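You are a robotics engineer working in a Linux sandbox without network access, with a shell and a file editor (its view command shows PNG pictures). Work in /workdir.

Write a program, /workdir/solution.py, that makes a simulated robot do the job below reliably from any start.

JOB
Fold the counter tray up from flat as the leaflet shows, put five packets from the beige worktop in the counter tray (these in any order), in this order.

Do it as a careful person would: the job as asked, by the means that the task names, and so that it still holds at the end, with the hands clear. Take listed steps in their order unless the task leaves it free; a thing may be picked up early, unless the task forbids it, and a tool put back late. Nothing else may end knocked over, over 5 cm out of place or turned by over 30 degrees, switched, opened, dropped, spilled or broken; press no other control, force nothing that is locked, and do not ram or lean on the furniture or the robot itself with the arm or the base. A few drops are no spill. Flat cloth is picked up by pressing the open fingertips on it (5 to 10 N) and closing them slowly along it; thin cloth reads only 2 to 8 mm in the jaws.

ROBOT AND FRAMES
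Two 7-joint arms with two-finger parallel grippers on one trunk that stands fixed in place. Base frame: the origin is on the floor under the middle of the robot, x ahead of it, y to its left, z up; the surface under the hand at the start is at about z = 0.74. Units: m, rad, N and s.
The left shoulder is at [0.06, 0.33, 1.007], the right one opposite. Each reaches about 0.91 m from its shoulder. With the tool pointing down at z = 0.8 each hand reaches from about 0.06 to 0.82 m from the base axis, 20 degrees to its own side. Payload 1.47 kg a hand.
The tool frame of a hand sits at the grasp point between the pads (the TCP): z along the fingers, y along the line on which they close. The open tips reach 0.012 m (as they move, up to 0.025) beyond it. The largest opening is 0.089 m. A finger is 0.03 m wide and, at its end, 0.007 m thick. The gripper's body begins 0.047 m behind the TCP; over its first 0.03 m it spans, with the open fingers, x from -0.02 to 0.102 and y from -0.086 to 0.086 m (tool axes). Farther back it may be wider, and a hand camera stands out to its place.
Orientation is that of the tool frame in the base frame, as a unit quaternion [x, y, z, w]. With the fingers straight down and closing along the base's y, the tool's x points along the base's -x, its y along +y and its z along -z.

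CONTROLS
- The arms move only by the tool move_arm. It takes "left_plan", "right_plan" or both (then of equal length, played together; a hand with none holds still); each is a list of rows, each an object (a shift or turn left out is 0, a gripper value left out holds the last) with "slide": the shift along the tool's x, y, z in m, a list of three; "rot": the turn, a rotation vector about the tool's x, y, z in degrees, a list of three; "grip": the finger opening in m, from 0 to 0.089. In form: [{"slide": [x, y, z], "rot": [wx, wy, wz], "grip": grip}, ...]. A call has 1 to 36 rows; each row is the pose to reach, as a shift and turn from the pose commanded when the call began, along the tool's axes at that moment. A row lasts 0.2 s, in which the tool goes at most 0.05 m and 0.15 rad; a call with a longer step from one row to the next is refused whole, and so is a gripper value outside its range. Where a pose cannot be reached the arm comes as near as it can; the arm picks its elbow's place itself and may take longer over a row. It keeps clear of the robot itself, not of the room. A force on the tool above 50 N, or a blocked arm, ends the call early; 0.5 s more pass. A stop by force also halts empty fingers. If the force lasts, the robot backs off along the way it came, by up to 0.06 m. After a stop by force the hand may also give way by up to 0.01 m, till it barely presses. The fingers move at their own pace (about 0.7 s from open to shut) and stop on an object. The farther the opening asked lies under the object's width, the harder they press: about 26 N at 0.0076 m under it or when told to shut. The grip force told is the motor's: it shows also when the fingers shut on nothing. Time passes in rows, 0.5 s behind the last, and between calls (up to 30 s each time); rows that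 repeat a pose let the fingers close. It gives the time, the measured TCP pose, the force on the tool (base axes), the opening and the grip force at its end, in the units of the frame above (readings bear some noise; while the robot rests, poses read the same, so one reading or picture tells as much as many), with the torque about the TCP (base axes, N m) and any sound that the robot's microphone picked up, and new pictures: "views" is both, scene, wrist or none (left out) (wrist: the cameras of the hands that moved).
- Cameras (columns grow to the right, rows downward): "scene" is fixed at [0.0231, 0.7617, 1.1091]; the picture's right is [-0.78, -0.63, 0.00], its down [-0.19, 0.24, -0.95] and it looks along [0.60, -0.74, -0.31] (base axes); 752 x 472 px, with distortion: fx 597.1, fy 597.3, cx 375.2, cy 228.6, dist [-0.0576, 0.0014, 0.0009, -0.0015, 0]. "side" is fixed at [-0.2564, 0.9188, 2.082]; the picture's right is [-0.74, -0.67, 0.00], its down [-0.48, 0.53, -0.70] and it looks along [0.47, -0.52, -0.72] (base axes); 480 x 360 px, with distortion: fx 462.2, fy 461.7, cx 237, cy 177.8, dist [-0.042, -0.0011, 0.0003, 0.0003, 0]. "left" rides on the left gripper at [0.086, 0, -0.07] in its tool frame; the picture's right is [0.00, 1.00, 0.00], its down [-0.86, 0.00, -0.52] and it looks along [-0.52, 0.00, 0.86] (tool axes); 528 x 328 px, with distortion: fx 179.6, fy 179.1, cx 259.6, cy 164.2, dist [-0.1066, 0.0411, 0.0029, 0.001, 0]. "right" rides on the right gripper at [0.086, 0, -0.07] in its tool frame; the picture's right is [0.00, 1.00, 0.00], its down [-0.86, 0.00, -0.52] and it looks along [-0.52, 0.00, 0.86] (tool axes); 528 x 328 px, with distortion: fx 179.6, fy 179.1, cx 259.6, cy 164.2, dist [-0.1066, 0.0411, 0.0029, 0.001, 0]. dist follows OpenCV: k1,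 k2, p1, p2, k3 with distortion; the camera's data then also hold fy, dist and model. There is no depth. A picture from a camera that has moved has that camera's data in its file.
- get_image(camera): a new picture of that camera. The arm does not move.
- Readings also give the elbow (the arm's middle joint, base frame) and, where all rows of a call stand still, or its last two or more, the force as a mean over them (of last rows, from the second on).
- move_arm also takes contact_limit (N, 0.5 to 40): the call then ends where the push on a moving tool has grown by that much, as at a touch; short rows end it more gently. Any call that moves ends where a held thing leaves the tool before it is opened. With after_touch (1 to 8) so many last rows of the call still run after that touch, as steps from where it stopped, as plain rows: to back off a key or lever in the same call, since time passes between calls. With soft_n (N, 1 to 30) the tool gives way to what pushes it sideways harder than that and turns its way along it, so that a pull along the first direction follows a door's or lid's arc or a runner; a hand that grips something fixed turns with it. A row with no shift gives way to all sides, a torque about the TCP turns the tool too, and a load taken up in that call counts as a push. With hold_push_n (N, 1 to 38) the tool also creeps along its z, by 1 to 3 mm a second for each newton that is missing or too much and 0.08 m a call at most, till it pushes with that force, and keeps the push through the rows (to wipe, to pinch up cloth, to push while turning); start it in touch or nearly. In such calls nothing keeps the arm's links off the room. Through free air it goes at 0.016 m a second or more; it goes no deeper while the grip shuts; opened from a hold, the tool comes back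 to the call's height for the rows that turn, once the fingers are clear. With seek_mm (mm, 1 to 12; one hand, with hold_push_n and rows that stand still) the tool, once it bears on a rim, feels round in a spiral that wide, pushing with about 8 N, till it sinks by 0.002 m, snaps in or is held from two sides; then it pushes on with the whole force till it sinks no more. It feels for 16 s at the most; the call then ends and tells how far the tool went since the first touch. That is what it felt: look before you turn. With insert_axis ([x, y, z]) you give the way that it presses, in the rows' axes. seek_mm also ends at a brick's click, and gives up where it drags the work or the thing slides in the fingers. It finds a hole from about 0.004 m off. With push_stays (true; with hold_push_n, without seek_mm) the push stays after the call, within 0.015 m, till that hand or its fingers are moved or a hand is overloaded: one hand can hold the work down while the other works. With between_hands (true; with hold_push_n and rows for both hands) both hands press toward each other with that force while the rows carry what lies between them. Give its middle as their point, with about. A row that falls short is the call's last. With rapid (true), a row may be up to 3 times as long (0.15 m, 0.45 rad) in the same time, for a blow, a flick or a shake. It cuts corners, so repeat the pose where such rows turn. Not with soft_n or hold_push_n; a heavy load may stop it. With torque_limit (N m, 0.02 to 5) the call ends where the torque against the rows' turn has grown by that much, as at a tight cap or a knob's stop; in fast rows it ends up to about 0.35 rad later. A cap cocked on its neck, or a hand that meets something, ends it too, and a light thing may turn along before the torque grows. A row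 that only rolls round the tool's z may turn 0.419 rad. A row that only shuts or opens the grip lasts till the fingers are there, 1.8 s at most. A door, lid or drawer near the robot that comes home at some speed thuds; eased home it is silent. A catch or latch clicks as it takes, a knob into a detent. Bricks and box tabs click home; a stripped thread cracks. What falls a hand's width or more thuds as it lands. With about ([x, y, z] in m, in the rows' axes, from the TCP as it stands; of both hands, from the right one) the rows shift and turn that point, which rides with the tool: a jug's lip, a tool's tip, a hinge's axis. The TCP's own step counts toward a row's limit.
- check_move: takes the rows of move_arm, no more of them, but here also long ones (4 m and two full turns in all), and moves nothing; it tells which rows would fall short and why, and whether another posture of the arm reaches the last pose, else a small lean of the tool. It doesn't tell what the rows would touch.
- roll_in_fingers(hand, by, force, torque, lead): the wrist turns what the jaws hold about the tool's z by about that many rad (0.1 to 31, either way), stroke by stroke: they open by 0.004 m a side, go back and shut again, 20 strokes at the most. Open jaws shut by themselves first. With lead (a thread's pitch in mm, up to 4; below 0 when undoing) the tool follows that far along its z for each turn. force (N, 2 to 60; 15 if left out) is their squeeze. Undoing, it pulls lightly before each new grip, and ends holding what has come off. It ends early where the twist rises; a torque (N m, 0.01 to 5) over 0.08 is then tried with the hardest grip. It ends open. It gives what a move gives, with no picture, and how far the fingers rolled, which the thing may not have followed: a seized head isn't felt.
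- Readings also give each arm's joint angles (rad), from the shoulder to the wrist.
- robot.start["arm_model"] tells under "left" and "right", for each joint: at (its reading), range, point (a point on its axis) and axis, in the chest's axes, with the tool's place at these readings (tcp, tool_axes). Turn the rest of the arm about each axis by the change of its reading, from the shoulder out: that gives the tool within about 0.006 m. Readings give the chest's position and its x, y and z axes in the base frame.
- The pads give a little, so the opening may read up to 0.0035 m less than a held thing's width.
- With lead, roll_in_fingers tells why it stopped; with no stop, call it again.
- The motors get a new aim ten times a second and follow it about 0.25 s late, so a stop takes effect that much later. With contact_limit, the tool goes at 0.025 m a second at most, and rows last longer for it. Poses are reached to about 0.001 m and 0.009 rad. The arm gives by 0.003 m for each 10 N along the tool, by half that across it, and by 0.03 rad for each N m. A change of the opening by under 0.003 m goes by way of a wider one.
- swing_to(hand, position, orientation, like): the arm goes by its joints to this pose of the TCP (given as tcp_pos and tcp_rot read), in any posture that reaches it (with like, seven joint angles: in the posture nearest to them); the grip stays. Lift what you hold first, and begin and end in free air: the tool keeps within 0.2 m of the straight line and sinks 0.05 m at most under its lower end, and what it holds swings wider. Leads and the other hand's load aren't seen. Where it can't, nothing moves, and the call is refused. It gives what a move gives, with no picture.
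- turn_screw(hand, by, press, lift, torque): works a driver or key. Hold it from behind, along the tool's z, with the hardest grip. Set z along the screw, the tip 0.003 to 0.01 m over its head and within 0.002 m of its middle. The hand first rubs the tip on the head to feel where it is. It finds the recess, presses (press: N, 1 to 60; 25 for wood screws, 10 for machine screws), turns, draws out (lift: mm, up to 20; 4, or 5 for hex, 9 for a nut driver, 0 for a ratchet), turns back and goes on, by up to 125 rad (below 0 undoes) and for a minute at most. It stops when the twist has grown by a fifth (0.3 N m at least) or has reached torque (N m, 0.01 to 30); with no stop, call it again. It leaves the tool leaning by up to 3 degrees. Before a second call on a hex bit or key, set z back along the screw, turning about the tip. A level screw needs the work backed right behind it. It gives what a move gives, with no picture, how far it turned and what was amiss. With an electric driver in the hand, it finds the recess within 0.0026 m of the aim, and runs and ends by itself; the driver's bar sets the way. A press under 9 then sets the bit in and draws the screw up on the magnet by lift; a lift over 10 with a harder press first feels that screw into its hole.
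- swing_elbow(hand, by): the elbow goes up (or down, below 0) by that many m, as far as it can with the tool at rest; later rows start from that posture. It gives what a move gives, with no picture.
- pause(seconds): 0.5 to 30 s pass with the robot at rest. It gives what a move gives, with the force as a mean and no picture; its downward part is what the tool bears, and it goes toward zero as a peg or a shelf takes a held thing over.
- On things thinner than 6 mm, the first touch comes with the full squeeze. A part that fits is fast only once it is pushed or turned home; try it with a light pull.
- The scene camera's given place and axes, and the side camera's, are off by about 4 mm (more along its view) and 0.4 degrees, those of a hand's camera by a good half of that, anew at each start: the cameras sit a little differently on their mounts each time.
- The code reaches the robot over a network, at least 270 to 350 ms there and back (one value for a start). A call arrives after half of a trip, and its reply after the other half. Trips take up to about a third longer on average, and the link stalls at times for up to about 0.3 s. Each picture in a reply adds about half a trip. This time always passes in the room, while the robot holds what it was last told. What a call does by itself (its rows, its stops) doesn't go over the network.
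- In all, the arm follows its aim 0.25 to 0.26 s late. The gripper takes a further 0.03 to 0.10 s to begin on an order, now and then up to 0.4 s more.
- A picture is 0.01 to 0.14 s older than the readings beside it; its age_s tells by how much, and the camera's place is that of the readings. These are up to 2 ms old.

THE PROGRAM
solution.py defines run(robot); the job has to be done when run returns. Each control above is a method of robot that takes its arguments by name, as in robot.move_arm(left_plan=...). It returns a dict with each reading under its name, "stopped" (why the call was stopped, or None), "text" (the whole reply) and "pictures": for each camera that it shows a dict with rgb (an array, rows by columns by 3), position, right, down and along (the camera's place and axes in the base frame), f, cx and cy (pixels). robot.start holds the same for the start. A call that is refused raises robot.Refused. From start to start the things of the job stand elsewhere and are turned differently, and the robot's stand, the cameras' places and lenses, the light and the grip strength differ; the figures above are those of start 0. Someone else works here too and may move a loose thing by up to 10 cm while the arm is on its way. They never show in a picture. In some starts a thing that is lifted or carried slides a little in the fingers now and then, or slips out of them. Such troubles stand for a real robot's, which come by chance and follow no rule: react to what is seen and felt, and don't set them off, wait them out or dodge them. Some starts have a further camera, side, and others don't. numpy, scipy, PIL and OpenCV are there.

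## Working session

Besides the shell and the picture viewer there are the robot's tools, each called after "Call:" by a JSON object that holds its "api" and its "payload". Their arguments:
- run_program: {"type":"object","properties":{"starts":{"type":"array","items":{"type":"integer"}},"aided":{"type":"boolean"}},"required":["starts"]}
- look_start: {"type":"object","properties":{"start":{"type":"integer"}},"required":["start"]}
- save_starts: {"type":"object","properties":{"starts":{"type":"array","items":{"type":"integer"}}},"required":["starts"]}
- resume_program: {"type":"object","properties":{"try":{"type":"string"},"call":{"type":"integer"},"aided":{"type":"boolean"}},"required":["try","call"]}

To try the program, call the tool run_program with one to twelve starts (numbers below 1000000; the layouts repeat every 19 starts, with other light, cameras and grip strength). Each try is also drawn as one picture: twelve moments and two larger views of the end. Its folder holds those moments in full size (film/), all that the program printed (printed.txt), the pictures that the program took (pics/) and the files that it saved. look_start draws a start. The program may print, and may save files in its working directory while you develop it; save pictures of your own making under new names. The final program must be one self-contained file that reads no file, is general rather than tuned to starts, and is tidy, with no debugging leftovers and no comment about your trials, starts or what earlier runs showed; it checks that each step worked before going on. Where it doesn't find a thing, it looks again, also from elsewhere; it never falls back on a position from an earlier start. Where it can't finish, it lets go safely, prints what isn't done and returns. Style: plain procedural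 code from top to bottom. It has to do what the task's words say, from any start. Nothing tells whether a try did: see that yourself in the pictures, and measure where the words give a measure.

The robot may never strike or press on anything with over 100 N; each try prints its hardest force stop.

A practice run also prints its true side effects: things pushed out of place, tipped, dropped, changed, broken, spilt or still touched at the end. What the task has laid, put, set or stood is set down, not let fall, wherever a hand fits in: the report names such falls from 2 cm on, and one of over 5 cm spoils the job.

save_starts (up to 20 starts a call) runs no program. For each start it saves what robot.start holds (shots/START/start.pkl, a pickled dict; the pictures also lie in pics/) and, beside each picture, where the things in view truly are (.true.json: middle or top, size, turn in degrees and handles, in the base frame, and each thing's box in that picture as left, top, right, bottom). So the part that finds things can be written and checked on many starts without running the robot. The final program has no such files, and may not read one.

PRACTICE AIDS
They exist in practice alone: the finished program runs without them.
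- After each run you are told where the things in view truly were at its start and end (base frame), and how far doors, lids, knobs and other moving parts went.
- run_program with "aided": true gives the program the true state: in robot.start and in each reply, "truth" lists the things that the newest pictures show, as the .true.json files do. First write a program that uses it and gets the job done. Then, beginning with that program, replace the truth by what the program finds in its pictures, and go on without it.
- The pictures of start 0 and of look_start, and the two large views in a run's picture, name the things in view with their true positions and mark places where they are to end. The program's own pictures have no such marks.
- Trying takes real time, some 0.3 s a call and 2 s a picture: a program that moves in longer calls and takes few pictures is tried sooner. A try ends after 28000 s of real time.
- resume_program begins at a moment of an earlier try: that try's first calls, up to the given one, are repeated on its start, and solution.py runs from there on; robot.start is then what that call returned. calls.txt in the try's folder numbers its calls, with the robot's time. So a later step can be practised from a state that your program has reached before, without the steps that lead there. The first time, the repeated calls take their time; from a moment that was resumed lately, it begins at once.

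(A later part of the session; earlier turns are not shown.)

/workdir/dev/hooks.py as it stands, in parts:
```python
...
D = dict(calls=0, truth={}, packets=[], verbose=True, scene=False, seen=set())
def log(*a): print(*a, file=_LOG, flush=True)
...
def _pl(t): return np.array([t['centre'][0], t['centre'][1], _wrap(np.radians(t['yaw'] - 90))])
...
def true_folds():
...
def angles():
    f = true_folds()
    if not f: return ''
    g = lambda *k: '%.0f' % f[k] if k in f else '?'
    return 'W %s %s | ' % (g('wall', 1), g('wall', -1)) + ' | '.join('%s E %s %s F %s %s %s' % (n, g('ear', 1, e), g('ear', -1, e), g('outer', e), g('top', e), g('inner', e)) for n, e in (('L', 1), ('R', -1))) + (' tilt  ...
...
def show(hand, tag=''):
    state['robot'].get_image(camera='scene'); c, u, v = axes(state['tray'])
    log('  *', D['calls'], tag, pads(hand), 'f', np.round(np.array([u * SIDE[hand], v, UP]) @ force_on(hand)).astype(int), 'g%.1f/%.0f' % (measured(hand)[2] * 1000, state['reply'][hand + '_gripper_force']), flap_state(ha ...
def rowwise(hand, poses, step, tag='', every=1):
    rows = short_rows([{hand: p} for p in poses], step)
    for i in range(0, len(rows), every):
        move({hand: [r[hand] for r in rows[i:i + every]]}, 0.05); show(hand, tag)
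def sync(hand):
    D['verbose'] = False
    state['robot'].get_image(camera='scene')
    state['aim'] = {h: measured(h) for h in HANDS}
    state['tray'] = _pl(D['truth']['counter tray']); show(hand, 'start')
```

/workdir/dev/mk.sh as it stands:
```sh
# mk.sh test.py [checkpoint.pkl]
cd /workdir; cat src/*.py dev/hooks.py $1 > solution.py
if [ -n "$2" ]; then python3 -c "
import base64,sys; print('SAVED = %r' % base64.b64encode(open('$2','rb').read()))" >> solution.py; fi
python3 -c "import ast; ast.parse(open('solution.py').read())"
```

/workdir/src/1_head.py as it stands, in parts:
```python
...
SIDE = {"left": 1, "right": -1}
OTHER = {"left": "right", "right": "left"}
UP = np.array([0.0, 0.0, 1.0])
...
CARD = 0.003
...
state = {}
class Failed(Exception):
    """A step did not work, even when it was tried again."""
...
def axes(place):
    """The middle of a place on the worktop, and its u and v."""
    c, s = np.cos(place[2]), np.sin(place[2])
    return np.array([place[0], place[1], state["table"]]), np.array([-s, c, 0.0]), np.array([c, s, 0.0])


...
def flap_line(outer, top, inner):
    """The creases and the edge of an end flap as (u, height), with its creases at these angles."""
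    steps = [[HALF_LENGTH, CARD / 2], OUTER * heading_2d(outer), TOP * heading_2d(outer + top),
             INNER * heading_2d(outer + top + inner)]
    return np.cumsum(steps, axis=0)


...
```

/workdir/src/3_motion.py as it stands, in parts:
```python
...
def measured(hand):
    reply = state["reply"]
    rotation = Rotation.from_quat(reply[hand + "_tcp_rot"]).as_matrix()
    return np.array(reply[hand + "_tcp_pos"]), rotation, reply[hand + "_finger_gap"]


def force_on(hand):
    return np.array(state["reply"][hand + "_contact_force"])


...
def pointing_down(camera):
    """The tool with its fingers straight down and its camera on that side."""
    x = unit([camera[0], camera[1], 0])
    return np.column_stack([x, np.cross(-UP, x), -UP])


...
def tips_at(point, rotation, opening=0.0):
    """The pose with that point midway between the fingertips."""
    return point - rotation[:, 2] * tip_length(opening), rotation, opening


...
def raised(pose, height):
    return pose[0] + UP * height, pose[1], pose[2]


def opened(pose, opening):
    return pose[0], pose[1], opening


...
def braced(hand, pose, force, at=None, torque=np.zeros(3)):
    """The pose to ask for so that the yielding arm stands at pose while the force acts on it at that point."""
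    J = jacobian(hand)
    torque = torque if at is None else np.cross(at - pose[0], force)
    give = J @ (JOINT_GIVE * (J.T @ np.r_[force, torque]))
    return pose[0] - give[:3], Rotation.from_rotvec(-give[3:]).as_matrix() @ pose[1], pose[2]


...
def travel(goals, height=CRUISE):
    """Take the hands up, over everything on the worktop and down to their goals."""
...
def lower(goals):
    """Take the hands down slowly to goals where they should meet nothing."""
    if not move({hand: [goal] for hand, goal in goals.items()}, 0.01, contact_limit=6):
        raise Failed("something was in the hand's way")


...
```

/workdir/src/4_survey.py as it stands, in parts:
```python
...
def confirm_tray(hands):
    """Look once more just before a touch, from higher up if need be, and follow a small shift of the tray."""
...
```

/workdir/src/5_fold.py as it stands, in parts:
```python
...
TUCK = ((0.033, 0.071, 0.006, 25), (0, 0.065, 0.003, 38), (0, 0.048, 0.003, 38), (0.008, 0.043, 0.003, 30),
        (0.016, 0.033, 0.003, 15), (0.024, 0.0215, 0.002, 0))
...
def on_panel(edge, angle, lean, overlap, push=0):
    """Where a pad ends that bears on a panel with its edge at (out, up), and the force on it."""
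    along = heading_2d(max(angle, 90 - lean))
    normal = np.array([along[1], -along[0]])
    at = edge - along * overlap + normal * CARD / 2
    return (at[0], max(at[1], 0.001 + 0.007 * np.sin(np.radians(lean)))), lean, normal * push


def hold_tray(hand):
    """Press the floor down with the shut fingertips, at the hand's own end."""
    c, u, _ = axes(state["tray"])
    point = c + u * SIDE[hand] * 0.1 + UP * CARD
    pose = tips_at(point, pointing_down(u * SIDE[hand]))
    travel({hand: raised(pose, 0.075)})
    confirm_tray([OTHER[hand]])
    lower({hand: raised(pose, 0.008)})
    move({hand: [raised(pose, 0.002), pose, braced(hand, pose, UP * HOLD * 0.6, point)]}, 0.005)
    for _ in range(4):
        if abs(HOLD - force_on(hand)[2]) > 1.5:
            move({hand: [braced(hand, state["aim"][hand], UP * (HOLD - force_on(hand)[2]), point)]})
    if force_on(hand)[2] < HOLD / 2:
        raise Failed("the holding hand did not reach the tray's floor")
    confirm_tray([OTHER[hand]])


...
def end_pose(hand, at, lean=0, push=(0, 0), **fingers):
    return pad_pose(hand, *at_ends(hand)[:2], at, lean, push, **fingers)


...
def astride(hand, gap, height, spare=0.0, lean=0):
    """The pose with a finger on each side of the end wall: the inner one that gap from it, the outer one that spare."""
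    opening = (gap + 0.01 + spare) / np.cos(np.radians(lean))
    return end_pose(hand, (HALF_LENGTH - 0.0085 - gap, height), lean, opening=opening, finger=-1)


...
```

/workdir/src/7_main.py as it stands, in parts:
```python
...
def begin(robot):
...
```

```bash
cd /workdir; cat > dev/t9.py <<'EOF'
from PIL import Image
def snap(tag):
    a = Image.fromarray(state['robot'].get_image(camera='scene')['pictures']['scene']['rgb']).crop((290, 130, 520, 330)).resize((460, 400))
    b = Image.fromarray(state['robot'].get_image(camera='left')['pictures']['left']['rgb'])
    im = Image.new('RGB', (528, 728)); im.paste(a, (0, 0)); im.paste(b, (0, 400)); im.save('snap_%s.png' % tag)
def run(robot):
    begin(robot); hand = 'left'
    sync(hand); state['tray'] = _pl(D['truth']['counter tray']); state['table'] = 0.7395
    state['folds'].update({k: v for k, v in true_folds().items() if k[0] == 'wall'})
    edge = flap_line(90, 35, 35)[3]
    want = end_pose(hand, *on_panel(edge, 160, 15, 0.012, 5), opening=0.058, finger=-1)
    felt = braced(hand, measured(hand), force_on(hand), torque=state['reply'][hand + '_torque'])
    c, u, v = axes(state['tray']); off = felt[0] - want[0]
    log('offset u v z', np.array([u, v, UP]) @ off * 1000, 'rot', Rotation.from_matrix(felt[1] @ want[1].T).as_rotvec(degrees=True), angles())
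    state['tray'][:2] += off[:2]; state['table'] += off[2]
    state['aim'][hand] = opened(felt, 0.058)
    show(hand, 'start'); snap(0)
    for i, stage in enumerate(TUCK):
        rowwise(hand, [astride(hand, *stage)], 0.004, 'tuck%d' % i, 2); snap(i + 1)
    log(angles())
    print(open('log.txt').read()[:6000])
EOF
sh dev/mk.sh dev/t9.py
```

```text
(no output)
```

Call:
{"api": "resume_program", "payload": {"try": "155_start313", "call": 228, "aided": true}}

```text
start 313: the program ran to its end; ended at 522 s after 44 calls; force stops 0; side effects: counter tray is still touched; counter tray right inner is still touched; picture: runs/157_start313/film.png
truly, at the start (base frame, m): counter tray middle [0.517, 0.157, 0.741], turned 77.0 degrees; packet middle [0.472, -0.281, 0.76], turned -61.0 degrees; counter tray inside top [0.513, 0.158, 0.743], turned 77.0 degrees; packet middle [0.525, 0.501, 0.76], turned -109.0 degrees; packet middle [0.646, -0.246, 0.76], turned -52.0 degrees; packet middle [0.398, 0.465, 0.76], turned -90.0 degrees; packet middle [0.679, 0.47, 0.76], turned -63.0 degrees; counter tray left outer wall middle [0.477, -0.019, 0.741], turned to 0.0 degrees (shut 90.0, open 0.0); counter tray left wall top middle [0.471, -0.048, 0.741], turned to 0.0 degrees (shut 90.0, open 0.0); counter tray left inner wall middle [0.464, -0.077, 0.741], turned to 0.0 degrees (shut 90.0, open 0.0); counter tray left back ear middle [0.377, -0.001, 0.741], turned to 0.0 degrees (shut 90.0, open 0.0); counter tray left front ear middle [0.576, -0.045, 0.741], turned to 0.0 degrees (shut 90.0, open 0.0); counter tray right back ear middle [0.458, 0.359, 0.741], turned to 0.0 degrees (shut 90.0, open 0.0); counter tray back wall middle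 [0.416, 0.179, 0.741], turned to 0.0 degrees (shut 90.0, open 0.0); counter tray front wall middle [0.617, 0.134, 0.741], turned to 0.0 degrees (shut 90.0, open 0.0); counter tray right outer wall middle [0.556, 0.332, 0.741], turned to 0.0 degrees (shut 90.0, open 0.0)
truly, at the end (base frame, m): counter tray middle [0.486, 0.127, 0.741], turned 72.0 degrees; counter tray inside top [0.482, 0.128, 0.743], turned 72.0 degrees; packet middle [0.525, 0.501, 0.76], turned -109.0 degrees; packet middle [0.646, -0.246, 0.76], turned -52.0 degrees; packet middle [0.398, 0.465, 0.76], turned -90.0 degrees; packet middle [0.679, 0.47, 0.76], turned -63.0 degrees; counter tray right wall top middle [0.532, 0.267, 0.796], turned to 64.9 degrees (shut 90.0, open 0.0); counter tray right outer wall middle [0.534, 0.271, 0.768], turned to 92.4 degrees (shut 90.0, open 0.0); counter tray right inner wall middle [0.523, 0.239, 0.798], turned to 21.4 degrees (shut 90.0, open 0.0); counter tray right front ear middle [0.575, 0.245, 0.772], turned to 105.2 degrees (shut 90.0, open 0.0); counter tray right back ear middle [0.485, 0.274, 0.771], turned to 106.7 degrees (shut 90.0, open 0.0); counter tray left front ear middle [0.484, -0.027, 0.772], turned to 95.8 degrees (shut 90.0, open 0.0); counter tray left back ear middle [0.394, -0.003, 0.772], turned to 86.6 degrees (shut 90.0, open 0.0); counter tray left outer wall middle [0.429, -0.044, 0.742], turned to 0.0 degrees (shut 90.0, open 0.0); counter tray left wall top middle [0.42, -0.073, 0.742], turned to 0.2 degrees (shut 90.0, open 0.0); counter tray back wall middle [0.41, 0.152, 0.768], turned to 81.7 degrees (shut 90.0, open 0.0)
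truly, parts that move: counter tray left outer wall turns from 90 (shut) to 0 (open) degrees: 0 at the start, 0 to 0.4 on the way, 0 at the end; counter tray left wall top turns from 90 (shut) to 0 (open) degrees: 0 at the start, 0 to 0.2 on the way, 0.2 at the end; counter tray left inner wall turns from 90 (shut) to 0 (open) degrees: 0 at the start, 0 to 0.1 on the way, 0.1 at the end; counter tray left back ear turns from 90 (shut) to 0 (open) degrees: 0 at the start, -20.7 to 148.2 on the way, 86.6 at the end; counter tray left front ear turns from 90 (shut) to 0 (open) degrees: 0 at the start, -27.3 to 164 on the way, 95.8 at the end; counter tray right back ear turns from 90 (shut) to 0 (open) degrees: 0 at the start, -20.7 to 149.8 on the way, 106.7 at the end; counter tray back wall turns from 90 (shut) to 0 (open) degrees: 0 at the start, 0 to 145.1 on the way, 81.7 at the end; counter tray front wall turns from 90 (shut) to 0 (open) degrees: 0 at the start, 0 to 147.4 on the way, 81.6 at the end
  * 2 start in(115,73) out(172,57) lean 15 f [-1  0  3] g58.7/1 F 91 44 26 edge(101,76) E 92 92 tilt 0 z -0.5 tray [0. 0. 0.]
offset u v z [ 3.3 -0.7 -0.8] rot [ 0.1  0.1 -0.4] W ? ? | L E 92 92 F 91 44 26 | R E 96 87 F 0 0 ?
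  * 3 start in(115,74) out(172,59) lean 15 f [-1  0  3] g58.7/1 F 91 44 26 edge(101,76) E 92 92 tilt 0 z -0.5 tray [0.3 3.3 0. ]
  * 7 tuck0 in(115,73) out(164,50) lean 25 f [ 1 -1  2] g54.2/0 F 91 45 25 edge(100,76) E 94 94 tilt 0 z -0.5 tray [0.3 3.3 0. ]
  * 11 tuck1 in(126,73) out(162,52) lean 29 f [-1  0  2] g41.5/1 F 89 44 24 edge(104,79) E 90 89 tilt 0 z -0.5 tray [0.3 3.3 0. ]
  * 13 tuck1 in(136,70) out(161,54) lean 34 f [0 1 3] g29.2/1 F 86 44 23 edge(108,82) E 90 89 tilt 0 z -0.5 tray [0.3 3.3 0. ]
  * 15 tuck1 in(148,68) out(161,58) lean 38 f [1 0 3] g16.4/1 F 85 38 19 edge(115,91) E 90 89 tilt 0 z -0.5 tray [0.3 3.3 0. ]
  * 19 tuck2 in(149,63) out(162,52) lean 38 f [ 1 -1  7] g16.7/2 F 91 37 16 edge(108,89) E 92 92 tilt 0 z -0.5 tray [0.3 3.3 0. ]
  * 21 tuck2 in(148,61) out(163,50) lean 39 f [ 0 -2 15] g18.1/5 F 91 44 16 edge(104,84) E 93 93 tilt 0 z -0.5 tray [0.3 3.3 0. ]
  * 23 tuck2 in(152,57) out(166,46) lean 39 f [ 6 -1 14] g17.1/3 F 93 34 13 edge(108,92) E 108 111 tilt 0 z -0.5 tray [0.3 3.3 0. ]
  * 27 tuck3 in(147,52) out(167,39) lean 33 f [ 5 -1  9] g23.1/1 F 94 31 13 edge(109,94) E 126 130 tilt 0 z -0.5 tray [0.3 3.3 0. ]
  * 29 tuck3 in(142,52) out(164,39) lean 30 f [ 3 -3 16] g26.3/4 F 94 38 13 edge(105,89) E 119 122 tilt 0 z -0.5 tray [0.3 3.3 0. ]
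  * 33 tuck4 in(132,43) out(162,32) lean 20 f [0 0 7] g32.1/3 F 86 42 19 edge(111,87) E 90 89 tilt 0 z -0.5 tray [0.3 3.3 0. ]
      STOP 34 stopped in row 1 (left hand): the held thing left the tool; the commanded pose is now the measured one
  * 36 tuck4 in(129,39) out(162,30) lean 15 f [-1  3  8] g33.8/2 F 88 47 21 edge(105,80) E 90 89 tilt 0 z -0.5 tray [0.3 3.3 0. ]
  * 40 tuck5 in(127,33) out(164,28) lean 7 f [1 3 7] g37.4/0 F 91 55 22 edge(97,68) E 98 98 tilt 0 z -0.5 tray [1.3 4.3 0. ]
  * 42 tuck5 in(124,26) out(164,26) lean 0 f [ 1 -1  6] g39.7/0 F 92 65 21 edge(95,59) E 105 107 tilt 0 z -0.5 tray [1.3 4.3 0. ]
W ? ? | L E 105 107 F 92 65 21 | R E 96 87 F 0 0 ?
```

```bash
cd /workdir; python3 - <<'PY'
import glob,re,numpy as np
rows=[]
for f in sorted(glob.glob('runs/1[0-4]*_start*/log.txt')):
    L=open(f).read().split('\n'); last=None
    for i,l in enumerate(L):
        m=re.search(r'confirmed err \[(.*?)\]',l)
        if m: last=np.array(m.group(1).split(),float)
        m=re.search(r'lower:2 (\w) ',l)
        if re.search(r' roll_end:\d+ ',l) and last is not None:
            h=re.search(r'roll_end:\d+ (\w) e(\[)?',l)
            hand='l' if re.search(r'l e\[',l) else 'r'
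            rows.append((f.split('/')[1],hand,*last)); last=None
print(len(rows))
for h in 'lr':
    y=np.array([r[3]*(1 if h=='l' else -1) for r in rows if r[1]==h]); print(h,len(y),y.mean().round(2),y.std().round(2),np.sort(y)[[0,1,2,-3,-2,-1]])
PY
cat > solution.py <<'EOF'
def run(robot):
    for t in robot.get_image(camera="scene")["truth"]:
        if t["name"].startswith("counter tray"): print(t["name"], t.get("centre"), t.get("yaw"), t.get("tilt"), t.get("now"))
    print(robot.start["text"][:700])
EOF
```

```text
95
l 48 0.58 0.63 [-1.  -0.6 -0.4  1.5  1.6  2.1]
r 47 0.94 0.8 [-0.4 -0.1 -0.   1.7  3.2  4.6]
```

Call:
{"api": "resume_program", "payload": {"try": "155_start313", "call": 219, "aided": true}}

```text
start 313: the program ran to its end; ended at 459 s after 1 calls; force stops 0; side effects: counter tray is still touched; picture: runs/158_start313/film.png
truly, at the start (base frame, m): counter tray middle [0.517, 0.157, 0.741], turned 77.0 degrees; packet middle [0.472, -0.281, 0.76], turned -61.0 degrees; counter tray inside top [0.513, 0.158, 0.743], turned 77.0 degrees; packet middle [0.525, 0.501, 0.76], turned -109.0 degrees; packet middle [0.646, -0.246, 0.76], turned -52.0 degrees; packet middle [0.398, 0.465, 0.76], turned -90.0 degrees; packet middle [0.679, 0.47, 0.76], turned -63.0 degrees; counter tray left outer wall middle [0.477, -0.019, 0.741], turned to 0.0 degrees (shut 90.0, open 0.0); counter tray left wall top middle [0.471, -0.048, 0.741], turned to 0.0 degrees (shut 90.0, open 0.0); counter tray left inner wall middle [0.464, -0.077, 0.741], turned to 0.0 degrees (shut 90.0, open 0.0); counter tray left back ear middle [0.377, -0.001, 0.741], turned to 0.0 degrees (shut 90.0, open 0.0); counter tray left front ear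 middle [0.576, -0.045, 0.741], turned to 0.0 degrees (shut 90.0, open 0.0); counter tray right back ear middle [0.458, 0.359, 0.741], turned to 0.0 degrees (shut 90.0, open 0.0); counter tray back wall middle [0.416, 0.179, 0.741], turned to 0.0 degrees (shut 90.0, open 0.0); counter tray front wall middle [0.617, 0.134, 0.741], turned to 0.0 degrees (shut 90.0, open 0.0); counter tray right outer wall middle [0.556, 0.332, 0.741], turned to 0.0 degrees (shut 90.0, open 0.0)
truly, at the end (base frame, m): counter tray middle [0.487, 0.129, 0.741], turned 72.0 degrees; counter tray inside top [0.483, 0.131, 0.743], turned 72.0 degrees; packet middle [0.525, 0.501, 0.76], turned -109.0 degrees; packet middle [0.646, -0.246, 0.76], turned -52.0 degrees; packet middle [0.398, 0.465, 0.76], turned -90.0 degrees; packet middle [0.679, 0.47, 0.76], turned -63.0 degrees; counter tray left front ear middle [0.485, -0.024, 0.772], turned to 96.0 degrees (shut 90.0, open 0.0); counter tray left back ear middle [0.396, 0.0, 0.771], turned to 86.7 degrees (shut 90.0, open 0.0); counter tray left outer wall middle [0.431, -0.041, 0.742], turned to 0.0 degrees (shut 90.0, open 0.0); counter tray left wall top middle [0.421, -0.07, 0.742], turned to 0.2 degrees (shut 90.0, open 0.0); counter tray back wall middle [0.411, 0.154, 0.768], turned to 82.6 degrees (shut 90.0, open 0.0); counter tray front wall middle [0.564, 0.104, 0.768], turned to 81.6 degrees (shut 90.0, open 0.0); counter tray right back ear middle [0.491, 0.288, 0.771], turned to 87.4 degrees (shut 90.0, open 0.0); counter tray left inner wall middle [0.412, -0.098, 0.742], turned to 0.1 degrees (shut 90.0, open 0.0); counter tray right front ear middle [0.578, 0.258, 0.772], turned to 89.4 degrees (shut 90.0, open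 0.0); counter tray right outer wall middle [0.544, 0.3, 0.742], turned to 0.2 degrees (shut 90.0, open 0.0)
truly, parts that move: counter tray left outer wall turns from 90 (shut) to 0 (open) degrees: 0 at the start, 0 to 0.4 on the way, 0 at the end; counter tray left wall top turns from 90 (shut) to 0 (open) degrees: 0 at the start, 0 to 0.2 on the way, 0.2 at the end; counter tray left inner wall turns from 90 (shut) to 0 (open) degrees: 0 at the start, 0 to 0.1 on the way, 0.1 at the end; counter tray left back ear turns from 90 (shut) to 0 (open) degrees: 0 at the start, -20.7 to 148.2 on the way, 86.7 at the end; counter tray left front ear turns from 90 (shut) to 0 (open) degrees: 0 at the start, -27.3 to 164 on the way, 96 at the end; counter tray right back ear turns from 90 (shut) to 0 (open) degrees: 0 at the start, -20.7 to 149.8 on the way, 87.4 at the end; counter tray back wall turns from 90 (shut) to 0 (open) degrees: 0 at the start, 0 to 145.1 on the way, 82.6 at the end; counter tray front wall turns from 90 (shut) to 0 (open) degrees: 0 at the start, 0 to 147.4 on the way, 81.6 at the end
counter tray [0.487, 0.129, 0.741] 72.0 0 None
counter tray inside None 72.0 None None
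counter tray left front ear [0.485, -0.024, 0.772] None None 96.0
counter tray left back ear [0.396, 0.0, 0.771] None None 86.7
counter tray left outer wall [0.431, -0.041, 0.742] None None 0.0
counter tray left wall top [0.421, -0.07, 0.742] None None 0.2
counter tray back wall [0.411, 0.154, 0.768] None None 82.6
counter tray front wall [0.564, 0.104, 0.768] None None 81.6
counter tray right back ear [0.491, 0.288, 0.771] None None 87.4
counter tray left inner wall [0.412, -0.098, 0.742] None None 0.1
counter tray right front ear [0.578, 0.258, 0.772] None None 89.4
taken
```

```bash
cd /workdir; cp dev/clean_154.py solution.py; python3 - <<'PY'
import glob,re,numpy as np
rows=[]
for f in sorted(glob.glob('runs/1[0-4]*_start*/log.txt')):
    L=open(f).read().split('\n'); seq=[]
    for i,l in enumerate(L):
        m=re.search(r'located \d+ \[(.*?)\] err \[(.*?)\]',l)
        if m: place=np.array(m.group(1).split(),float); seq=[np.array(m.group(2).split(),float)]
        m=re.search(r'confirmed err \[(.*?)\] share (\S+) sd \[(.*?)\]',l)
        if m and seq: seq.append(np.array(m.group(1).split(),float)); q=(m.group(2),m.group(3))
        if re.search(r' roll_end:\d+ ',l) and len(seq)==3:
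            s=1 if re.search(r'l e\[',l) else -1
            a=np.radians(place[2]); u=np.array([-np.sin(a),np.cos(a)])*s
            rows.append((f.split('/')[1],s,[round(float(e[:2]@u),1) for e in seq],q)); seq=[]
E=np.array([r[2] for r in rows]); print(len(E))
for n,x in (('located',E[:,0]),('c1',E[:,1]),('c2',E[:,2]),('mean l,c2',(E[:,0]+E[:,2])/2),('mean3',E.mean(1))): print(n,x.mean().round(2),x.std().round(2),np.sort(x)[[0,1,2,-3,-2,-1]].round(1))
for r in rows:
    if max(np.abs(r[2]))>1.7: print(r)
PY
grep -n "def fit_tray" -A28 src/2_vision.py; grep -n "def fit_outline" -A48 src/2_vision.py
```

```text
95
located 0.12 0.62 [-1.7 -0.9 -0.9  1.6  1.7  1.8]
c1 0.75 0.76 [-0.5 -0.4 -0.3  2.   3.7  4.7]
c2 0.73 0.75 [-1.  -0.7 -0.4  2.1  3.4  4.8]
mean l,c2 0.42 0.54 [-0.8 -0.6 -0.6  1.6  1.9  2. ]
mean3 0.53 0.58 [-0.5 -0.5 -0.4  1.9  2.1  2.9]
('108_start47', -1, [-0.8, 3.7, 3.4], ('1.00', '0.6 0.3 0.2'))
('108_start47', -1, [-0.9, 4.7, 4.8], ('0.98', '0.6 0.5 0.3'))
('108_start56', 1, [1.6, 2.0, 1.6], ('1.00', '0.5 0.3 0.2'))
('110_start47', 1, [1.8, 2.0, 1.5], ('0.99', '0.5 0.3 0.2'))
('131_start113', 1, [1.7, 2.0, 2.1], ('0.99', '0.5 0.3 0.2'))
208:def fit_tray(views, place, free=(), mounts=False):
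209-    """The tray's place and the angles of the creases named in free; None if the pictures don't bear them out."""
210-    def shape(x):
211-        return tray_parts(x[:3], {**state["folds"], **dict(zip(free, x[3:]))})
212-
213-    guess = np.r_[place, [state["folds"][name] for name in free]]
214-    spread = np.r_[0.02, 0.02, 0.1, [15.0] * len(free)]
215-    held = [position + 1.2 * (packet_hull() - UP * PACKET_HEIGHT / 4) @ rotation.T for position, rotation, _ in map(measured, state["taken"])]
216-    x, error, share = fit_outline(views, shape, guess, spread, packet_parts(state["packets"]) + held, (12, 8, 5, 3, 3), mounts)
217-    if share < 0.85 or max(error[:2]) > 0.003 or error[2] > 0.012:
218-        return None
219-    return x[:3], dict(zip(free, x[3:]))
220-
221-
222-def search_packets(views, spots, most, screens=()):
223-    """Places of the packets at these spots, the plainest first. Screens are parts that may hide them."""
224-    inside = np.array([(u, v, 0.02) for u in (-0.03, -0.015, 0, 0.015, 0.03) for v in (-0.015, 0, 0.015)] + [(0, 0, 0.035)])
225-    around = np.array([(u, v, 0.02) for u in (-0.03, 0, 0.03) for v in (-0.032, 0.032)] + [(u, v, 0.02) for u in (-0.048, 0.048) for v in (-0.012, 0.012)])
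226-    maps, yellow = [], []
227-    for view in views:
228-        free = 1 - cv2.dilate(silhouette(view, screens), np.ones((3, 3)))
229-        maps.append(cv2.GaussianBlur((np.maximum(view["yellow"], 0.5 * view["colour"]) - view["ground"]) * free, (0, 0), 1))
230-        yellow.append(sample(cv2.GaussianBlur(view["yellow"], (0, 0), 3) * (maps[-1] > 0), project(view, in_base(spots, [(0, 0, 0.02)])))[:, 0])
231-    places = (spots[np.max(yellow, axis=0) > 0.15, None] + np.arange(-6, 6)[:, None] * (0, 0, np.pi / 12)).reshape(-1, 3)
232-    scores = np.array([score_places([view], [image], places, inside, around) for view, image in zip(views, maps)])
233-    scores = scores.max(axis=0) + np.minimum(scores.min(axis=0), 0) + 0.3 * scores.mean(axis=0)
234-    found = []
235-    while len(found) < most and len(places) and scores.max() > 1.0:
236-        found.append(places[np.argmax(scores)])
114:def fit_outline(views, shape, guess, spread, others=(), reaches=(8, 5, 3, 3), mounts=False):
115-    """Refine the numbers of a shape, and on request the cameras' mounts, till its outline lies on the pictures' edges.
116-
117-    Gives the numbers, their standard errors and the share of the outline in plain sight that lies on an edge.
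118-    """
119-    names = sorted({view["name"] for view in views}) if mounts else []
120-    size = len(guess)
121-    prior = np.concatenate([guess] + [np.zeros(6) for _ in names])
122-    spread = np.concatenate([spread] + [[0.0025] * 3 + [0.004] * 3 for _ in names])
123-    values = np.concatenate([guess] + [state["mount"][name] for name in names])
124-    hidden = [cv2.dilate(silhouette(view, others), np.ones((5, 5))) for view in views]
125-    for reach in reaches:
126-        matches = [(view, edge_matches(view, shape(values[:size]), reach, mask)) for view, mask in zip(views, hidden)]
127-        matches = [(view, m) for view, m in matches if m is not None]
128-        if sum(len(m["goal"]) for _, m in matches) < 8:
129-            return values[:size], spread[:size], 0.0
130-
131-        def misfit(x):
132-            points = np.vstack(shape(x[:size]))
133-            errors = []
134-            for view, m in matches:
135-                mount = x[size + 6 * names.index(view["name"]):][:6] if mounts else None
136-                p = points[m["ends"][:, 0]] * (1 - m["share"]) + points[m["ends"][:, 1]] * m["share"] + m["shift"]
137-                errors.append(((project(view, p, mount) - m["goal"]) * m["normal"]).sum(axis=1))
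138-            return np.concatenate(errors)
139-
140-        error = misfit(values)
141-        slope = np.column_stack([(misfit(values + 1e-3 * d) - error) / 1e-3 for d in np.diag(spread)])
142-        step = np.zeros(len(values))
143-        for _ in range(5):
144-            weight = 0.25 / (1 + ((error + slope @ step) / (reach / 4)) ** 2)
145-            normal = slope.T @ (slope * weight[:, None]) + np.eye(len(values))
146-            step = -np.linalg.solve(normal, slope.T @ (weight * error) + (values - prior) / spread)
147-        values = values + step * spread
148-        for i, name in enumerate(names):
149-            state["mount"][name] = values[size + 6 * i:size + 6 * i + 6]
150-    share = len(error) / (len(error) + sum(m["wrong"] for _, m in matches))
151-    return values[:size], (np.sqrt(np.diag(np.linalg.inv(normal))) * spread)[:size], share
152-
153-
154-def score_places(views, maps, places, inside, around):
155-    """How well each place shows colour at the points inside and bare worktop at the points around."""
156-    points = np.vstack([inside, around])
157-    signs = np.r_[np.full(len(inside), 1 / len(inside)), np.full(len(around), -1 / len(around))]
158-    scores = np.zeros(len(places))
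159-    for i in range(0, len(places), 4000):
160-        world = in_base(places[i:i + 4000], points)
161-        for view, image in zip(views, maps):
162-            scores[i:i + 4000] += sample(image, project(view, world)) @ signs
```

```bash
cd /workdir; python3 - <<'PY'
p='src/5_fold.py'
s=open(p).read()
old='''    c, u, _ = axes(state["tray"])
    point = c + u * SIDE[hand] * 0.1 + UP * CARD
    pose = tips_at(point, pointing_down(u * SIDE[hand]))
    travel({hand: raised(pose, 0.075)})
    confirm_tray([OTHER[hand]])
    lower('''
new='''    located = state["tray"]
    c, u, _ = axes(located)
    point = c + u * SIDE[hand] * 0.1 + UP * CARD
    pose = tips_at(point, pointing_down(u * SIDE[hand]))
    travel({hand: raised(pose, 0.075)})
    confirm_tray([OTHER[hand]])
    shift = state["tray"] - located
    lower('''
assert old in s; s=s.replace(old,new)
old='''        raise Failed("the holding hand did not reach the tray's floor")
    confirm_tray([OTHER[hand]])
'''
new=old+'''    # One camera measures less well than two, so a small shift that it saw before the touch counts only half.
    if np.linalg.norm(shift[:2]) < 0.006:
        state["tray"] = state["tray"] - shift / 2
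'''
assert old in s; s=s.replace(old,new)
open(p,'w').write(s)
PY
cat dev/full.py; (cat dev/full.py; echo "_logged('hold_tray', lambda r, hand: log('  held', hand, tray_err(), np.round(state['tray'] * (1000, 1000, 57.3)).astype(int)))"; echo "D['dump_inside'] = False") > tmp/full2.py; sh dev/mk.sh tmp/full2.py
```

```text
D['dump'] = False
```

Call:
{"api": "run_program", "payload": {"starts": [313,47,113,56], "aided": true}}

```text
start 313: the program ran to its end; ended at 834 s after 402 calls; force stops 0; side effects: none; picture: runs/159_start313/film.png
truly, at the start (base frame, m): counter tray middle [0.517, 0.157, 0.741], turned 77.0 degrees; packet middle [0.472, -0.281, 0.76], turned -61.0 degrees; counter tray inside top [0.513, 0.158, 0.743], turned 77.0 degrees; packet middle [0.525, 0.501, 0.76], turned -109.0 degrees; packet middle [0.646, -0.246, 0.76], turned -52.0 degrees; packet middle [0.398, 0.465, 0.76], turned -90.0 degrees; packet middle [0.679, 0.47, 0.76], turned -63.0 degrees; counter tray left outer wall middle [0.477, -0.019, 0.741], turned to 0.0 degrees (shut 90.0, open 0.0); counter tray left wall top middle [0.471, -0.048, 0.741], turned to 0.0 degrees (shut 90.0, open 0.0); counter tray left inner wall middle [0.464, -0.077, 0.741], turned to 0.0 degrees (shut 90.0, open 0.0); counter tray left back ear middle [0.377, -0.001, 0.741], turned to 0.0 degrees (shut 90.0, open 0.0); counter tray left front ear middle [0.576, -0.045, 0.741], turned to 0.0 degrees (shut 90.0, open 0.0); counter tray right back ear middle [0.458, 0.359, 0.741], turned to 0.0 degrees (shut 90.0, open 0.0); counter tray back wall middle [0.416, 0.179, 0.741], turned to 0.0 degrees (shut 90.0, open 0.0); counter tray front wall middle [0.617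, 0.134, 0.741], turned to 0.0 degrees (shut 90.0, open 0.0); counter tray right outer wall middle [0.556, 0.332, 0.741], turned to 0.0 degrees (shut 90.0, open 0.0)
truly, at the end (base frame, m): counter tray middle [0.493, 0.126, 0.741], turned 69.0 degrees; packet middle [0.519, 0.117, 0.763], turned 159.0 degrees; counter tray inside top [0.49, 0.127, 0.743], turned 69.0 degrees; packet middle [0.483, 0.18, 0.763], turned 159.0 degrees; packet middle [0.556, 0.205, 0.763], turned 159.0 degrees; packet middle [0.452, 0.09, 0.763], turned -21.0 degrees; packet middle [0.485, 0.027, 0.763], turned -21.0 degrees; counter tray left wall top middle [0.439, -0.014, 0.794], turned to 93.4 degrees (shut 90.0, open 0.0); counter tray right wall top middle [0.548, 0.266, 0.794], turned to 94.1 degrees (shut 90.0, open 0.0); counter tray left outer wall middle [0.438, -0.017, 0.768], turned to 89.5 degrees (shut 90.0, open 0.0); counter tray right outer wall middle [0.549, 0.269, 0.768], turned to 89.5 degrees (shut 90.0, open 0.0); counter tray left inner wall middle [0.441, -0.01, 0.768], turned to 85.8 degrees (shut 90.0, open 0.0); counter tray left back ear middle [0.398, 0.002, 0.769], turned to 89.6 degrees (shut 90.0, open 0.0); counter tray left front ear middle [0.48, -0.03, 0.768], turned to 89.6 degrees (shut 90.0, open 0.0); counter tray right inner wall middle [0.546, 0.263, 0.768], turned to 85.1 degrees (shut 90.0, open 0.0); counter tray right back ear middle [0.507, 0.282, 0.769], turned to 89.6 degrees (shut 90.0, open 0.0)
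truly, parts that move: counter tray left outer wall turns from 90 (shut) to 0 (open) degrees: 0 at the start, 0 to 90.6 on the way, 89.5 at the end; counter tray left wall top turns from 90 (shut) to 0 (open) degrees: 0 at the start, 0 to 98.2 on the way, 93.4 at the end; counter tray left inner wall turns from 90 (shut) to 0 (open) degrees: 0 at the start, 0 to 109 on the way, 85.8 at the end; counter tray left back ear turns from 90 (shut) to 0 (open) degrees: 0 at the start, -21 to 148.1 on the way, 89.6 at the end; counter tray left front ear turns from 90 (shut) to 0 (open) degrees: 0 at the start, -25.3 to 161.2 on the way, 89.6 at the end; counter tray right back ear turns from 90 (shut) to 0 (open) degrees: 0 at the start, -21 to 148.9 on the way, 89.6 at the end; counter tray back wall turns from 90 (shut) to 0 (open) degrees: 0 at the start, 0 to 145.2 on the way, 86.3 at the end; counter tray front wall turns from 90 (shut) to 0 (open) degrees: 0 at the start, 0 to 146.8 on the way, 87.4 at the end
The tray is folded and locked, and five packets lie in it.

start 47: the program ran to its end; ended at 760 s after 368 calls; force stops 0; side effects: none; picture: runs/159_start47/film.png
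truly, at the start (base frame, m): counter tray middle [0.517, 0.157, 0.741], turned 77.0 degrees; packet middle [0.472, -0.281, 0.76], turned -61.0 degrees; counter tray inside top [0.513, 0.158, 0.743], turned 77.0 degrees; packet middle [0.525, 0.501, 0.76], turned -109.0 degrees; packet middle [0.646, -0.246, 0.76], turned -52.0 degrees; packet middle [0.398, 0.465, 0.76], turned -90.0 degrees; packet middle [0.679, 0.47, 0.76], turned -63.0 degrees; counter tray right back ear middle [0.458, 0.359, 0.741], turned to 0.0 degrees (shut 90.0, open 0.0); counter tray right inner wall middle [0.569, 0.39, 0.741], turned to 0.0 degrees (shut 90.0, open 0.0); counter tray left inner wall middle [0.464, -0.077, 0.741], turned to 0.0 degrees (shut 90.0, open 0.0); counter tray left wall top middle [0.471, -0.048, 0.741], turned to 0.0 degrees (shut 90.0, open 0.0); counter tray right wall top middle [0.563, 0.362, 0.741], turned to 0.0 degrees (shut 90.0, open 0.0); counter tray left outer wall middle [0.477, -0.019, 0.741], turned to 0.0 degrees (shut 90.0, open 0.0); counter tray right outer wall middle [0.556, 0.332, 0.741], turned to 0.0 degrees (shut 90.0, open 0.0); counter tray left back ear middle [0.377, -0.001, 0.741], turned to 0.0 degrees (shut 90.0, open 0.0); counter tray left front ear middle [0.576, -0.045, 0.741], turned to 0.0 degrees (shut 90.0, open 0.0)
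truly, at the end (base frame, m): counter tray middle [0.487, 0.137, 0.741], turned 72.0 degrees; packet middle [0.514, 0.128, 0.763], turned 161.0 degrees; counter tray inside top [0.483, 0.139, 0.743], turned 72.0 degrees; packet middle [0.479, 0.189, 0.763], turned 162.0 degrees; packet middle [0.547, 0.218, 0.763], turned 162.0 degrees; packet middle [0.446, 0.099, 0.763], turned -18.0 degrees; packet middle [0.487, 0.035, 0.763], turned -18.0 degrees; counter tray left wall top middle [0.44, -0.005, 0.794], turned to 94.5 degrees (shut 90.0, open 0.0); counter tray right wall top middle [0.534, 0.28, 0.794], turned to 93.9 degrees (shut 90.0, open 0.0); counter tray left outer wall middle [0.439, -0.008, 0.768], turned to 89.5 degrees (shut 90.0, open 0.0); counter tray right outer wall middle [0.535, 0.283, 0.768], turned to 89.5 degrees (shut 90.0, open 0.0); counter tray left inner wall middle [0.441, -0.002, 0.768], turned to 84.7 degrees (shut 90.0, open 0.0); counter tray right inner wall middle [0.533, 0.277, 0.768], turned to 85.3 degrees (shut 90.0, open 0.0); counter tray right back ear middle [0.492, 0.294, 0.769], turned to 89.6 degrees (shut 90.0, open 0.0); counter tray left back ear middle [0.398, 0.009, 0.769], turned to 89.6 degrees (shut 90.0, open 0.0); counter tray left front ear middle [0.481, -0.018, 0.768], turned to 89.6 degrees (shut 90.0, open 0.0)
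truly, parts that move: counter tray right back ear turns from 90 (shut) to 0 (open) degrees: 0 at the start, -20.8 to 149.8 on the way, 89.6 at the end; counter tray right inner wall turns from 90 (shut) to 0 (open) degrees: 0 at the start, 0 to 108.8 on the way, 85.3 at the end; counter tray left inner wall turns from 90 (shut) to 0 (open) degrees: 0 at the start, 0 to 109.9 on the way, 84.7 at the end; counter tray left wall top turns from 90 (shut) to 0 (open) degrees: 0 at the start, 0 to 99 on the way, 94.5 at the end; counter tray right wall top turns from 90 (shut) to 0 (open) degrees: 0 at the start, 0 to 98.2 on the way, 93.9 at the end; counter tray left outer wall turns from 90 (shut) to 0 (open) degrees: 0 at the start, 0 to 90.6 on the way, 89.5 at the end; counter tray right outer wall turns from 90 (shut) to 0 (open) degrees: 0 at the start, -0.1 to 92.4 on the way, 89.5 at the end; counter tray left back ear turns from 90 (shut) to 0 (open) degrees: 0 at the start, -20.8 to 147.4 on the way, 89.6 at the end
The tray is folded and locked, and five packets lie in it.

start 113: the program ran to its end; ended at 898 s after 425 calls; force stops 0; side effects: none; picture: runs/159_start113/film.png
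truly, at the start (base frame, m): counter tray middle [0.645, 0.074, 0.741], turned -81.0 degrees; packet middle [0.513, -0.34, 0.76], turned -123.0 degrees; counter tray inside top [0.649, 0.074, 0.743], turned -81.0 degrees; packet middle [0.79, -0.3, 0.76], turned -54.0 degrees; packet middle [0.625, 0.406, 0.76], turned -96.0 degrees; packet middle [0.821, 0.397, 0.76], turned -79.0 degrees; packet middle [0.477, 0.433, 0.76], turned -96.0 degrees; counter tray right front ear middle [0.572, -0.124, 0.741], turned to 0.0 degrees (shut 90.0, open 0.0); counter tray front wall middle [0.543, 0.058, 0.741], turned to 0.0 degrees (shut 90.0, open 0.0); counter tray right outer wall middle [0.672, -0.104, 0.741], turned to 0.0 degrees (shut 90.0, open 0.0); counter tray right wall top middle [0.677, -0.134, 0.741], turned to 0.0 degrees (shut 90.0, open 0.0); counter tray right inner wall middle [0.681, -0.163, 0.741], turned to 0.0 degrees (shut 90.0, open 0.0); counter tray right back ear middle [0.773, -0.093, 0.741], turned to 0.0 degrees (shut 90.0, open 0.0); counter tray left front ear middle [0.516, 0.24, 0.741], turned to 0.0 degrees (shut 90.0, open 0.0); counter tray back wall middle [0.747, 0.09, 0.741], turned to 0.0 degrees (shut 90.0, open 0.0)
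truly, at the end (base frame, m): counter tray middle [0.545, 0.109, 0.741], turned -88.0 degrees; packet middle [0.571, 0.207, 0.763], turned -178.0 degrees; counter tray inside top [0.549, 0.109, 0.743], turned -88.0 degrees; packet middle [0.514, 0.155, 0.763], turned -178.0 degrees; packet middle [0.517, 0.061, 0.763], turned 2.0 degrees; packet middle [0.575, 0.11, 0.763], turned -179.0 degrees; packet middle [0.575, 0.015, 0.763], turned 2.0 degrees; counter tray right wall top middle [0.549, -0.041, 0.794], turned to 91.1 degrees (shut 90.0, open 0.0); counter tray left wall top middle [0.541, 0.259, 0.794], turned to 94.6 degrees (shut 90.0, open 0.0); counter tray right outer wall middle [0.549, -0.045, 0.768], turned to 89.4 degrees (shut 90.0, open 0.0); counter tray left outer wall middle [0.541, 0.262, 0.768], turned to 89.5 degrees (shut 90.0, open 0.0); counter tray right inner wall middle [0.549, -0.037, 0.768], turned to 88.1 degrees (shut 90.0, open 0.0); counter tray right front ear middle [0.506, -0.042, 0.769], turned to 89.6 degrees (shut 90.0, open 0.0); counter tray right back ear middle [0.593, -0.04, 0.769], turned to 89.6 degrees (shut 90.0, open 0.0); counter tray left inner wall middle [0.541, 0.255, 0.768], turned to 84.6 degrees (shut 90.0, open 0.0); counter tray left front ear middle [0.497, 0.258, 0.769], turned to 89.6 degrees (shut 90.0, open 0.0)
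truly, parts that move: counter tray right front ear turns from 90 (shut) to 0 (open) degrees: 0 at the start, -26.7 to 150.5 on the way, 89.6 at the end; counter tray front wall turns from 90 (shut) to 0 (open) degrees: 0 at the start, 0 to 147.2 on the way, 86.2 at the end; counter tray right outer wall turns from 90 (shut) to 0 (open) degrees: 0 at the start, 0 to 90.5 on the way, 89.4 at the end; counter tray right wall top turns from 90 (shut) to 0 (open) degrees: 0 at the start, 0 to 97.9 on the way, 91.1 at the end; counter tray right inner wall turns from 90 (shut) to 0 (open) degrees: 0 at the start, 0 to 108.5 on the way, 88.1 at the end; counter tray right back ear turns from 90 (shut) to 0 (open) degrees: 0 at the start, -27.8 to 155.5 on the way, 89.6 at the end; counter tray left front ear turns from 90 (shut) to 0 (open) degrees: 0 at the start, -26.7 to 146.9 on the way, 89.6 at the end; counter tray back wall turns from 90 (shut) to 0 (open) degrees: 0 at the start, 0 to 148 on the way, 86.9 at the end
The tray is folded and locked, and five packets lie in it.

start 56: the program ran to its end; ended at 1216 s after 581 calls; force stops 0; side effects: none; picture: runs/159_start56/film.png
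truly, at the start (base frame, m): counter tray middle [0.645, 0.074, 0.741], turned -81.0 degrees; packet middle [0.513, -0.34, 0.76], turned -123.0 degrees; counter tray inside top [0.649, 0.075, 0.743], turned -81.0 degrees; packet middle [0.79, -0.3, 0.76], turned -53.0 degrees; packet middle [0.625, 0.407, 0.76], turned -96.0 degrees; packet middle [0.821, 0.397, 0.76], turned -78.0 degrees; packet middle [0.477, 0.433, 0.76], turned -96.0 degrees; counter tray right front ear middle [0.572, -0.124, 0.741], turned to 0.0 degrees (shut 90.0, open 0.0); counter tray left front ear middle [0.516, 0.241, 0.741], turned to 0.0 degrees (shut 90.0, open 0.0); counter tray front wall middle [0.543, 0.058, 0.741], turned to 0.0 degrees (shut 90.0, open 0.0); counter tray left wall top middle [0.612, 0.281, 0.741], turned to 0.0 degrees (shut 90.0, open 0.0); counter tray left outer wall middle [0.617, 0.252, 0.741], turned to 0.0 degrees (shut 90.0, open 0.0); counter tray left inner wall middle [0.608, 0.31, 0.741], turned to 0.0 degrees (shut 90.0, open 0.0); counter tray right outer wall middle [0.672, -0.104, 0.741], turned to 0.0 degrees (shut 90.0, open 0.0); counter tray right wall top middle [0.677, -0.133, 0.741], turned to 0.0 degrees (shut 90.0, open 0.0); counter tray right inner wall middle [0.681, -0.162, 0.741], turned to 0.0 degrees (shut 90.0, open 0.0)
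truly, at the end (base frame, m): counter tray middle [0.548, 0.014, 0.741], turned -88.0 degrees; packet middle [0.572, 0.111, 0.763], turned -178.0 degrees; counter tray inside top [0.552, 0.014, 0.743], turned -88.0 degrees; packet middle [0.521, 0.062, 0.763], turned -177.0 degrees; packet middle [0.523, -0.034, 0.763], turned 2.0 degrees; packet middle [0.576, 0.012, 0.763], turned -174.0 degrees; packet middle [0.578, -0.08, 0.763], turned 2.0 degrees; counter tray right wall top middle [0.553, -0.136, 0.794], turned to 92.0 degrees (shut 90.0, open 0.0); counter tray left wall top middle [0.544, 0.164, 0.794], turned to 90.9 degrees (shut 90.0, open 0.0); counter tray right outer wall middle [0.553, -0.139, 0.768], turned to 89.5 degrees (shut 90.0, open 0.0); counter tray left outer wall middle [0.543, 0.168, 0.768], turned to 89.4 degrees (shut 90.0, open 0.0); counter tray right inner wall middle [0.553, -0.132, 0.768], turned to 87.2 degrees (shut 90.0, open 0.0); counter tray left inner wall middle [0.544, 0.161, 0.768], turned to 88.3 degrees (shut 90.0, open 0.0); counter tray right front ear middle [0.509, -0.137, 0.769], turned to 89.6 degrees (shut 90.0, open 0.0); counter tray left back ear middle [0.587, 0.166, 0.768], turned to 89.6 degrees (shut 90.0, open 0.0); counter tray left front ear middle [0.5, 0.163, 0.769], turned to 89.6 degrees (shut 90.0, open 0.0)
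truly, parts that move: counter tray right front ear turns from 90 (shut) to 0 (open) degrees: 0 at the start, -14.4 to 151.8 on the way, 89.6 at the end; counter tray left front ear turns from 90 (shut) to 0 (open) degrees: 0 at the start, -14.4 to 151.1 on the way, 89.6 at the end; counter tray front wall turns from 90 (shut) to 0 (open) degrees: 0 at the start, 0 to 143 on the way, 86 at the end; counter tray left wall top turns from 90 (shut) to 0 (open) degrees: 0 at the start, 0 to 91.3 on the way, 90.9 at the end; counter tray left outer wall turns from 90 (shut) to 0 (open) degrees: 0 at the start, 0 to 96.7 on the way, 89.4 at the end; counter tray left inner wall turns from 90 (shut) to 0 (open) degrees: 0 at the start, 0 to 110.8 on the way, 88.3 at the end; counter tray right outer wall turns from 90 (shut) to 0 (open) degrees: 0 at the start, 0 to 90.6 on the way, 89.5 at the end; counter tray right wall top turns from 90 (shut) to 0 (open) degrees: 0 at the start, 0 to 98.5 on the way, 92 at the end
The tray is folded and locked, and five packets lie in it.
```

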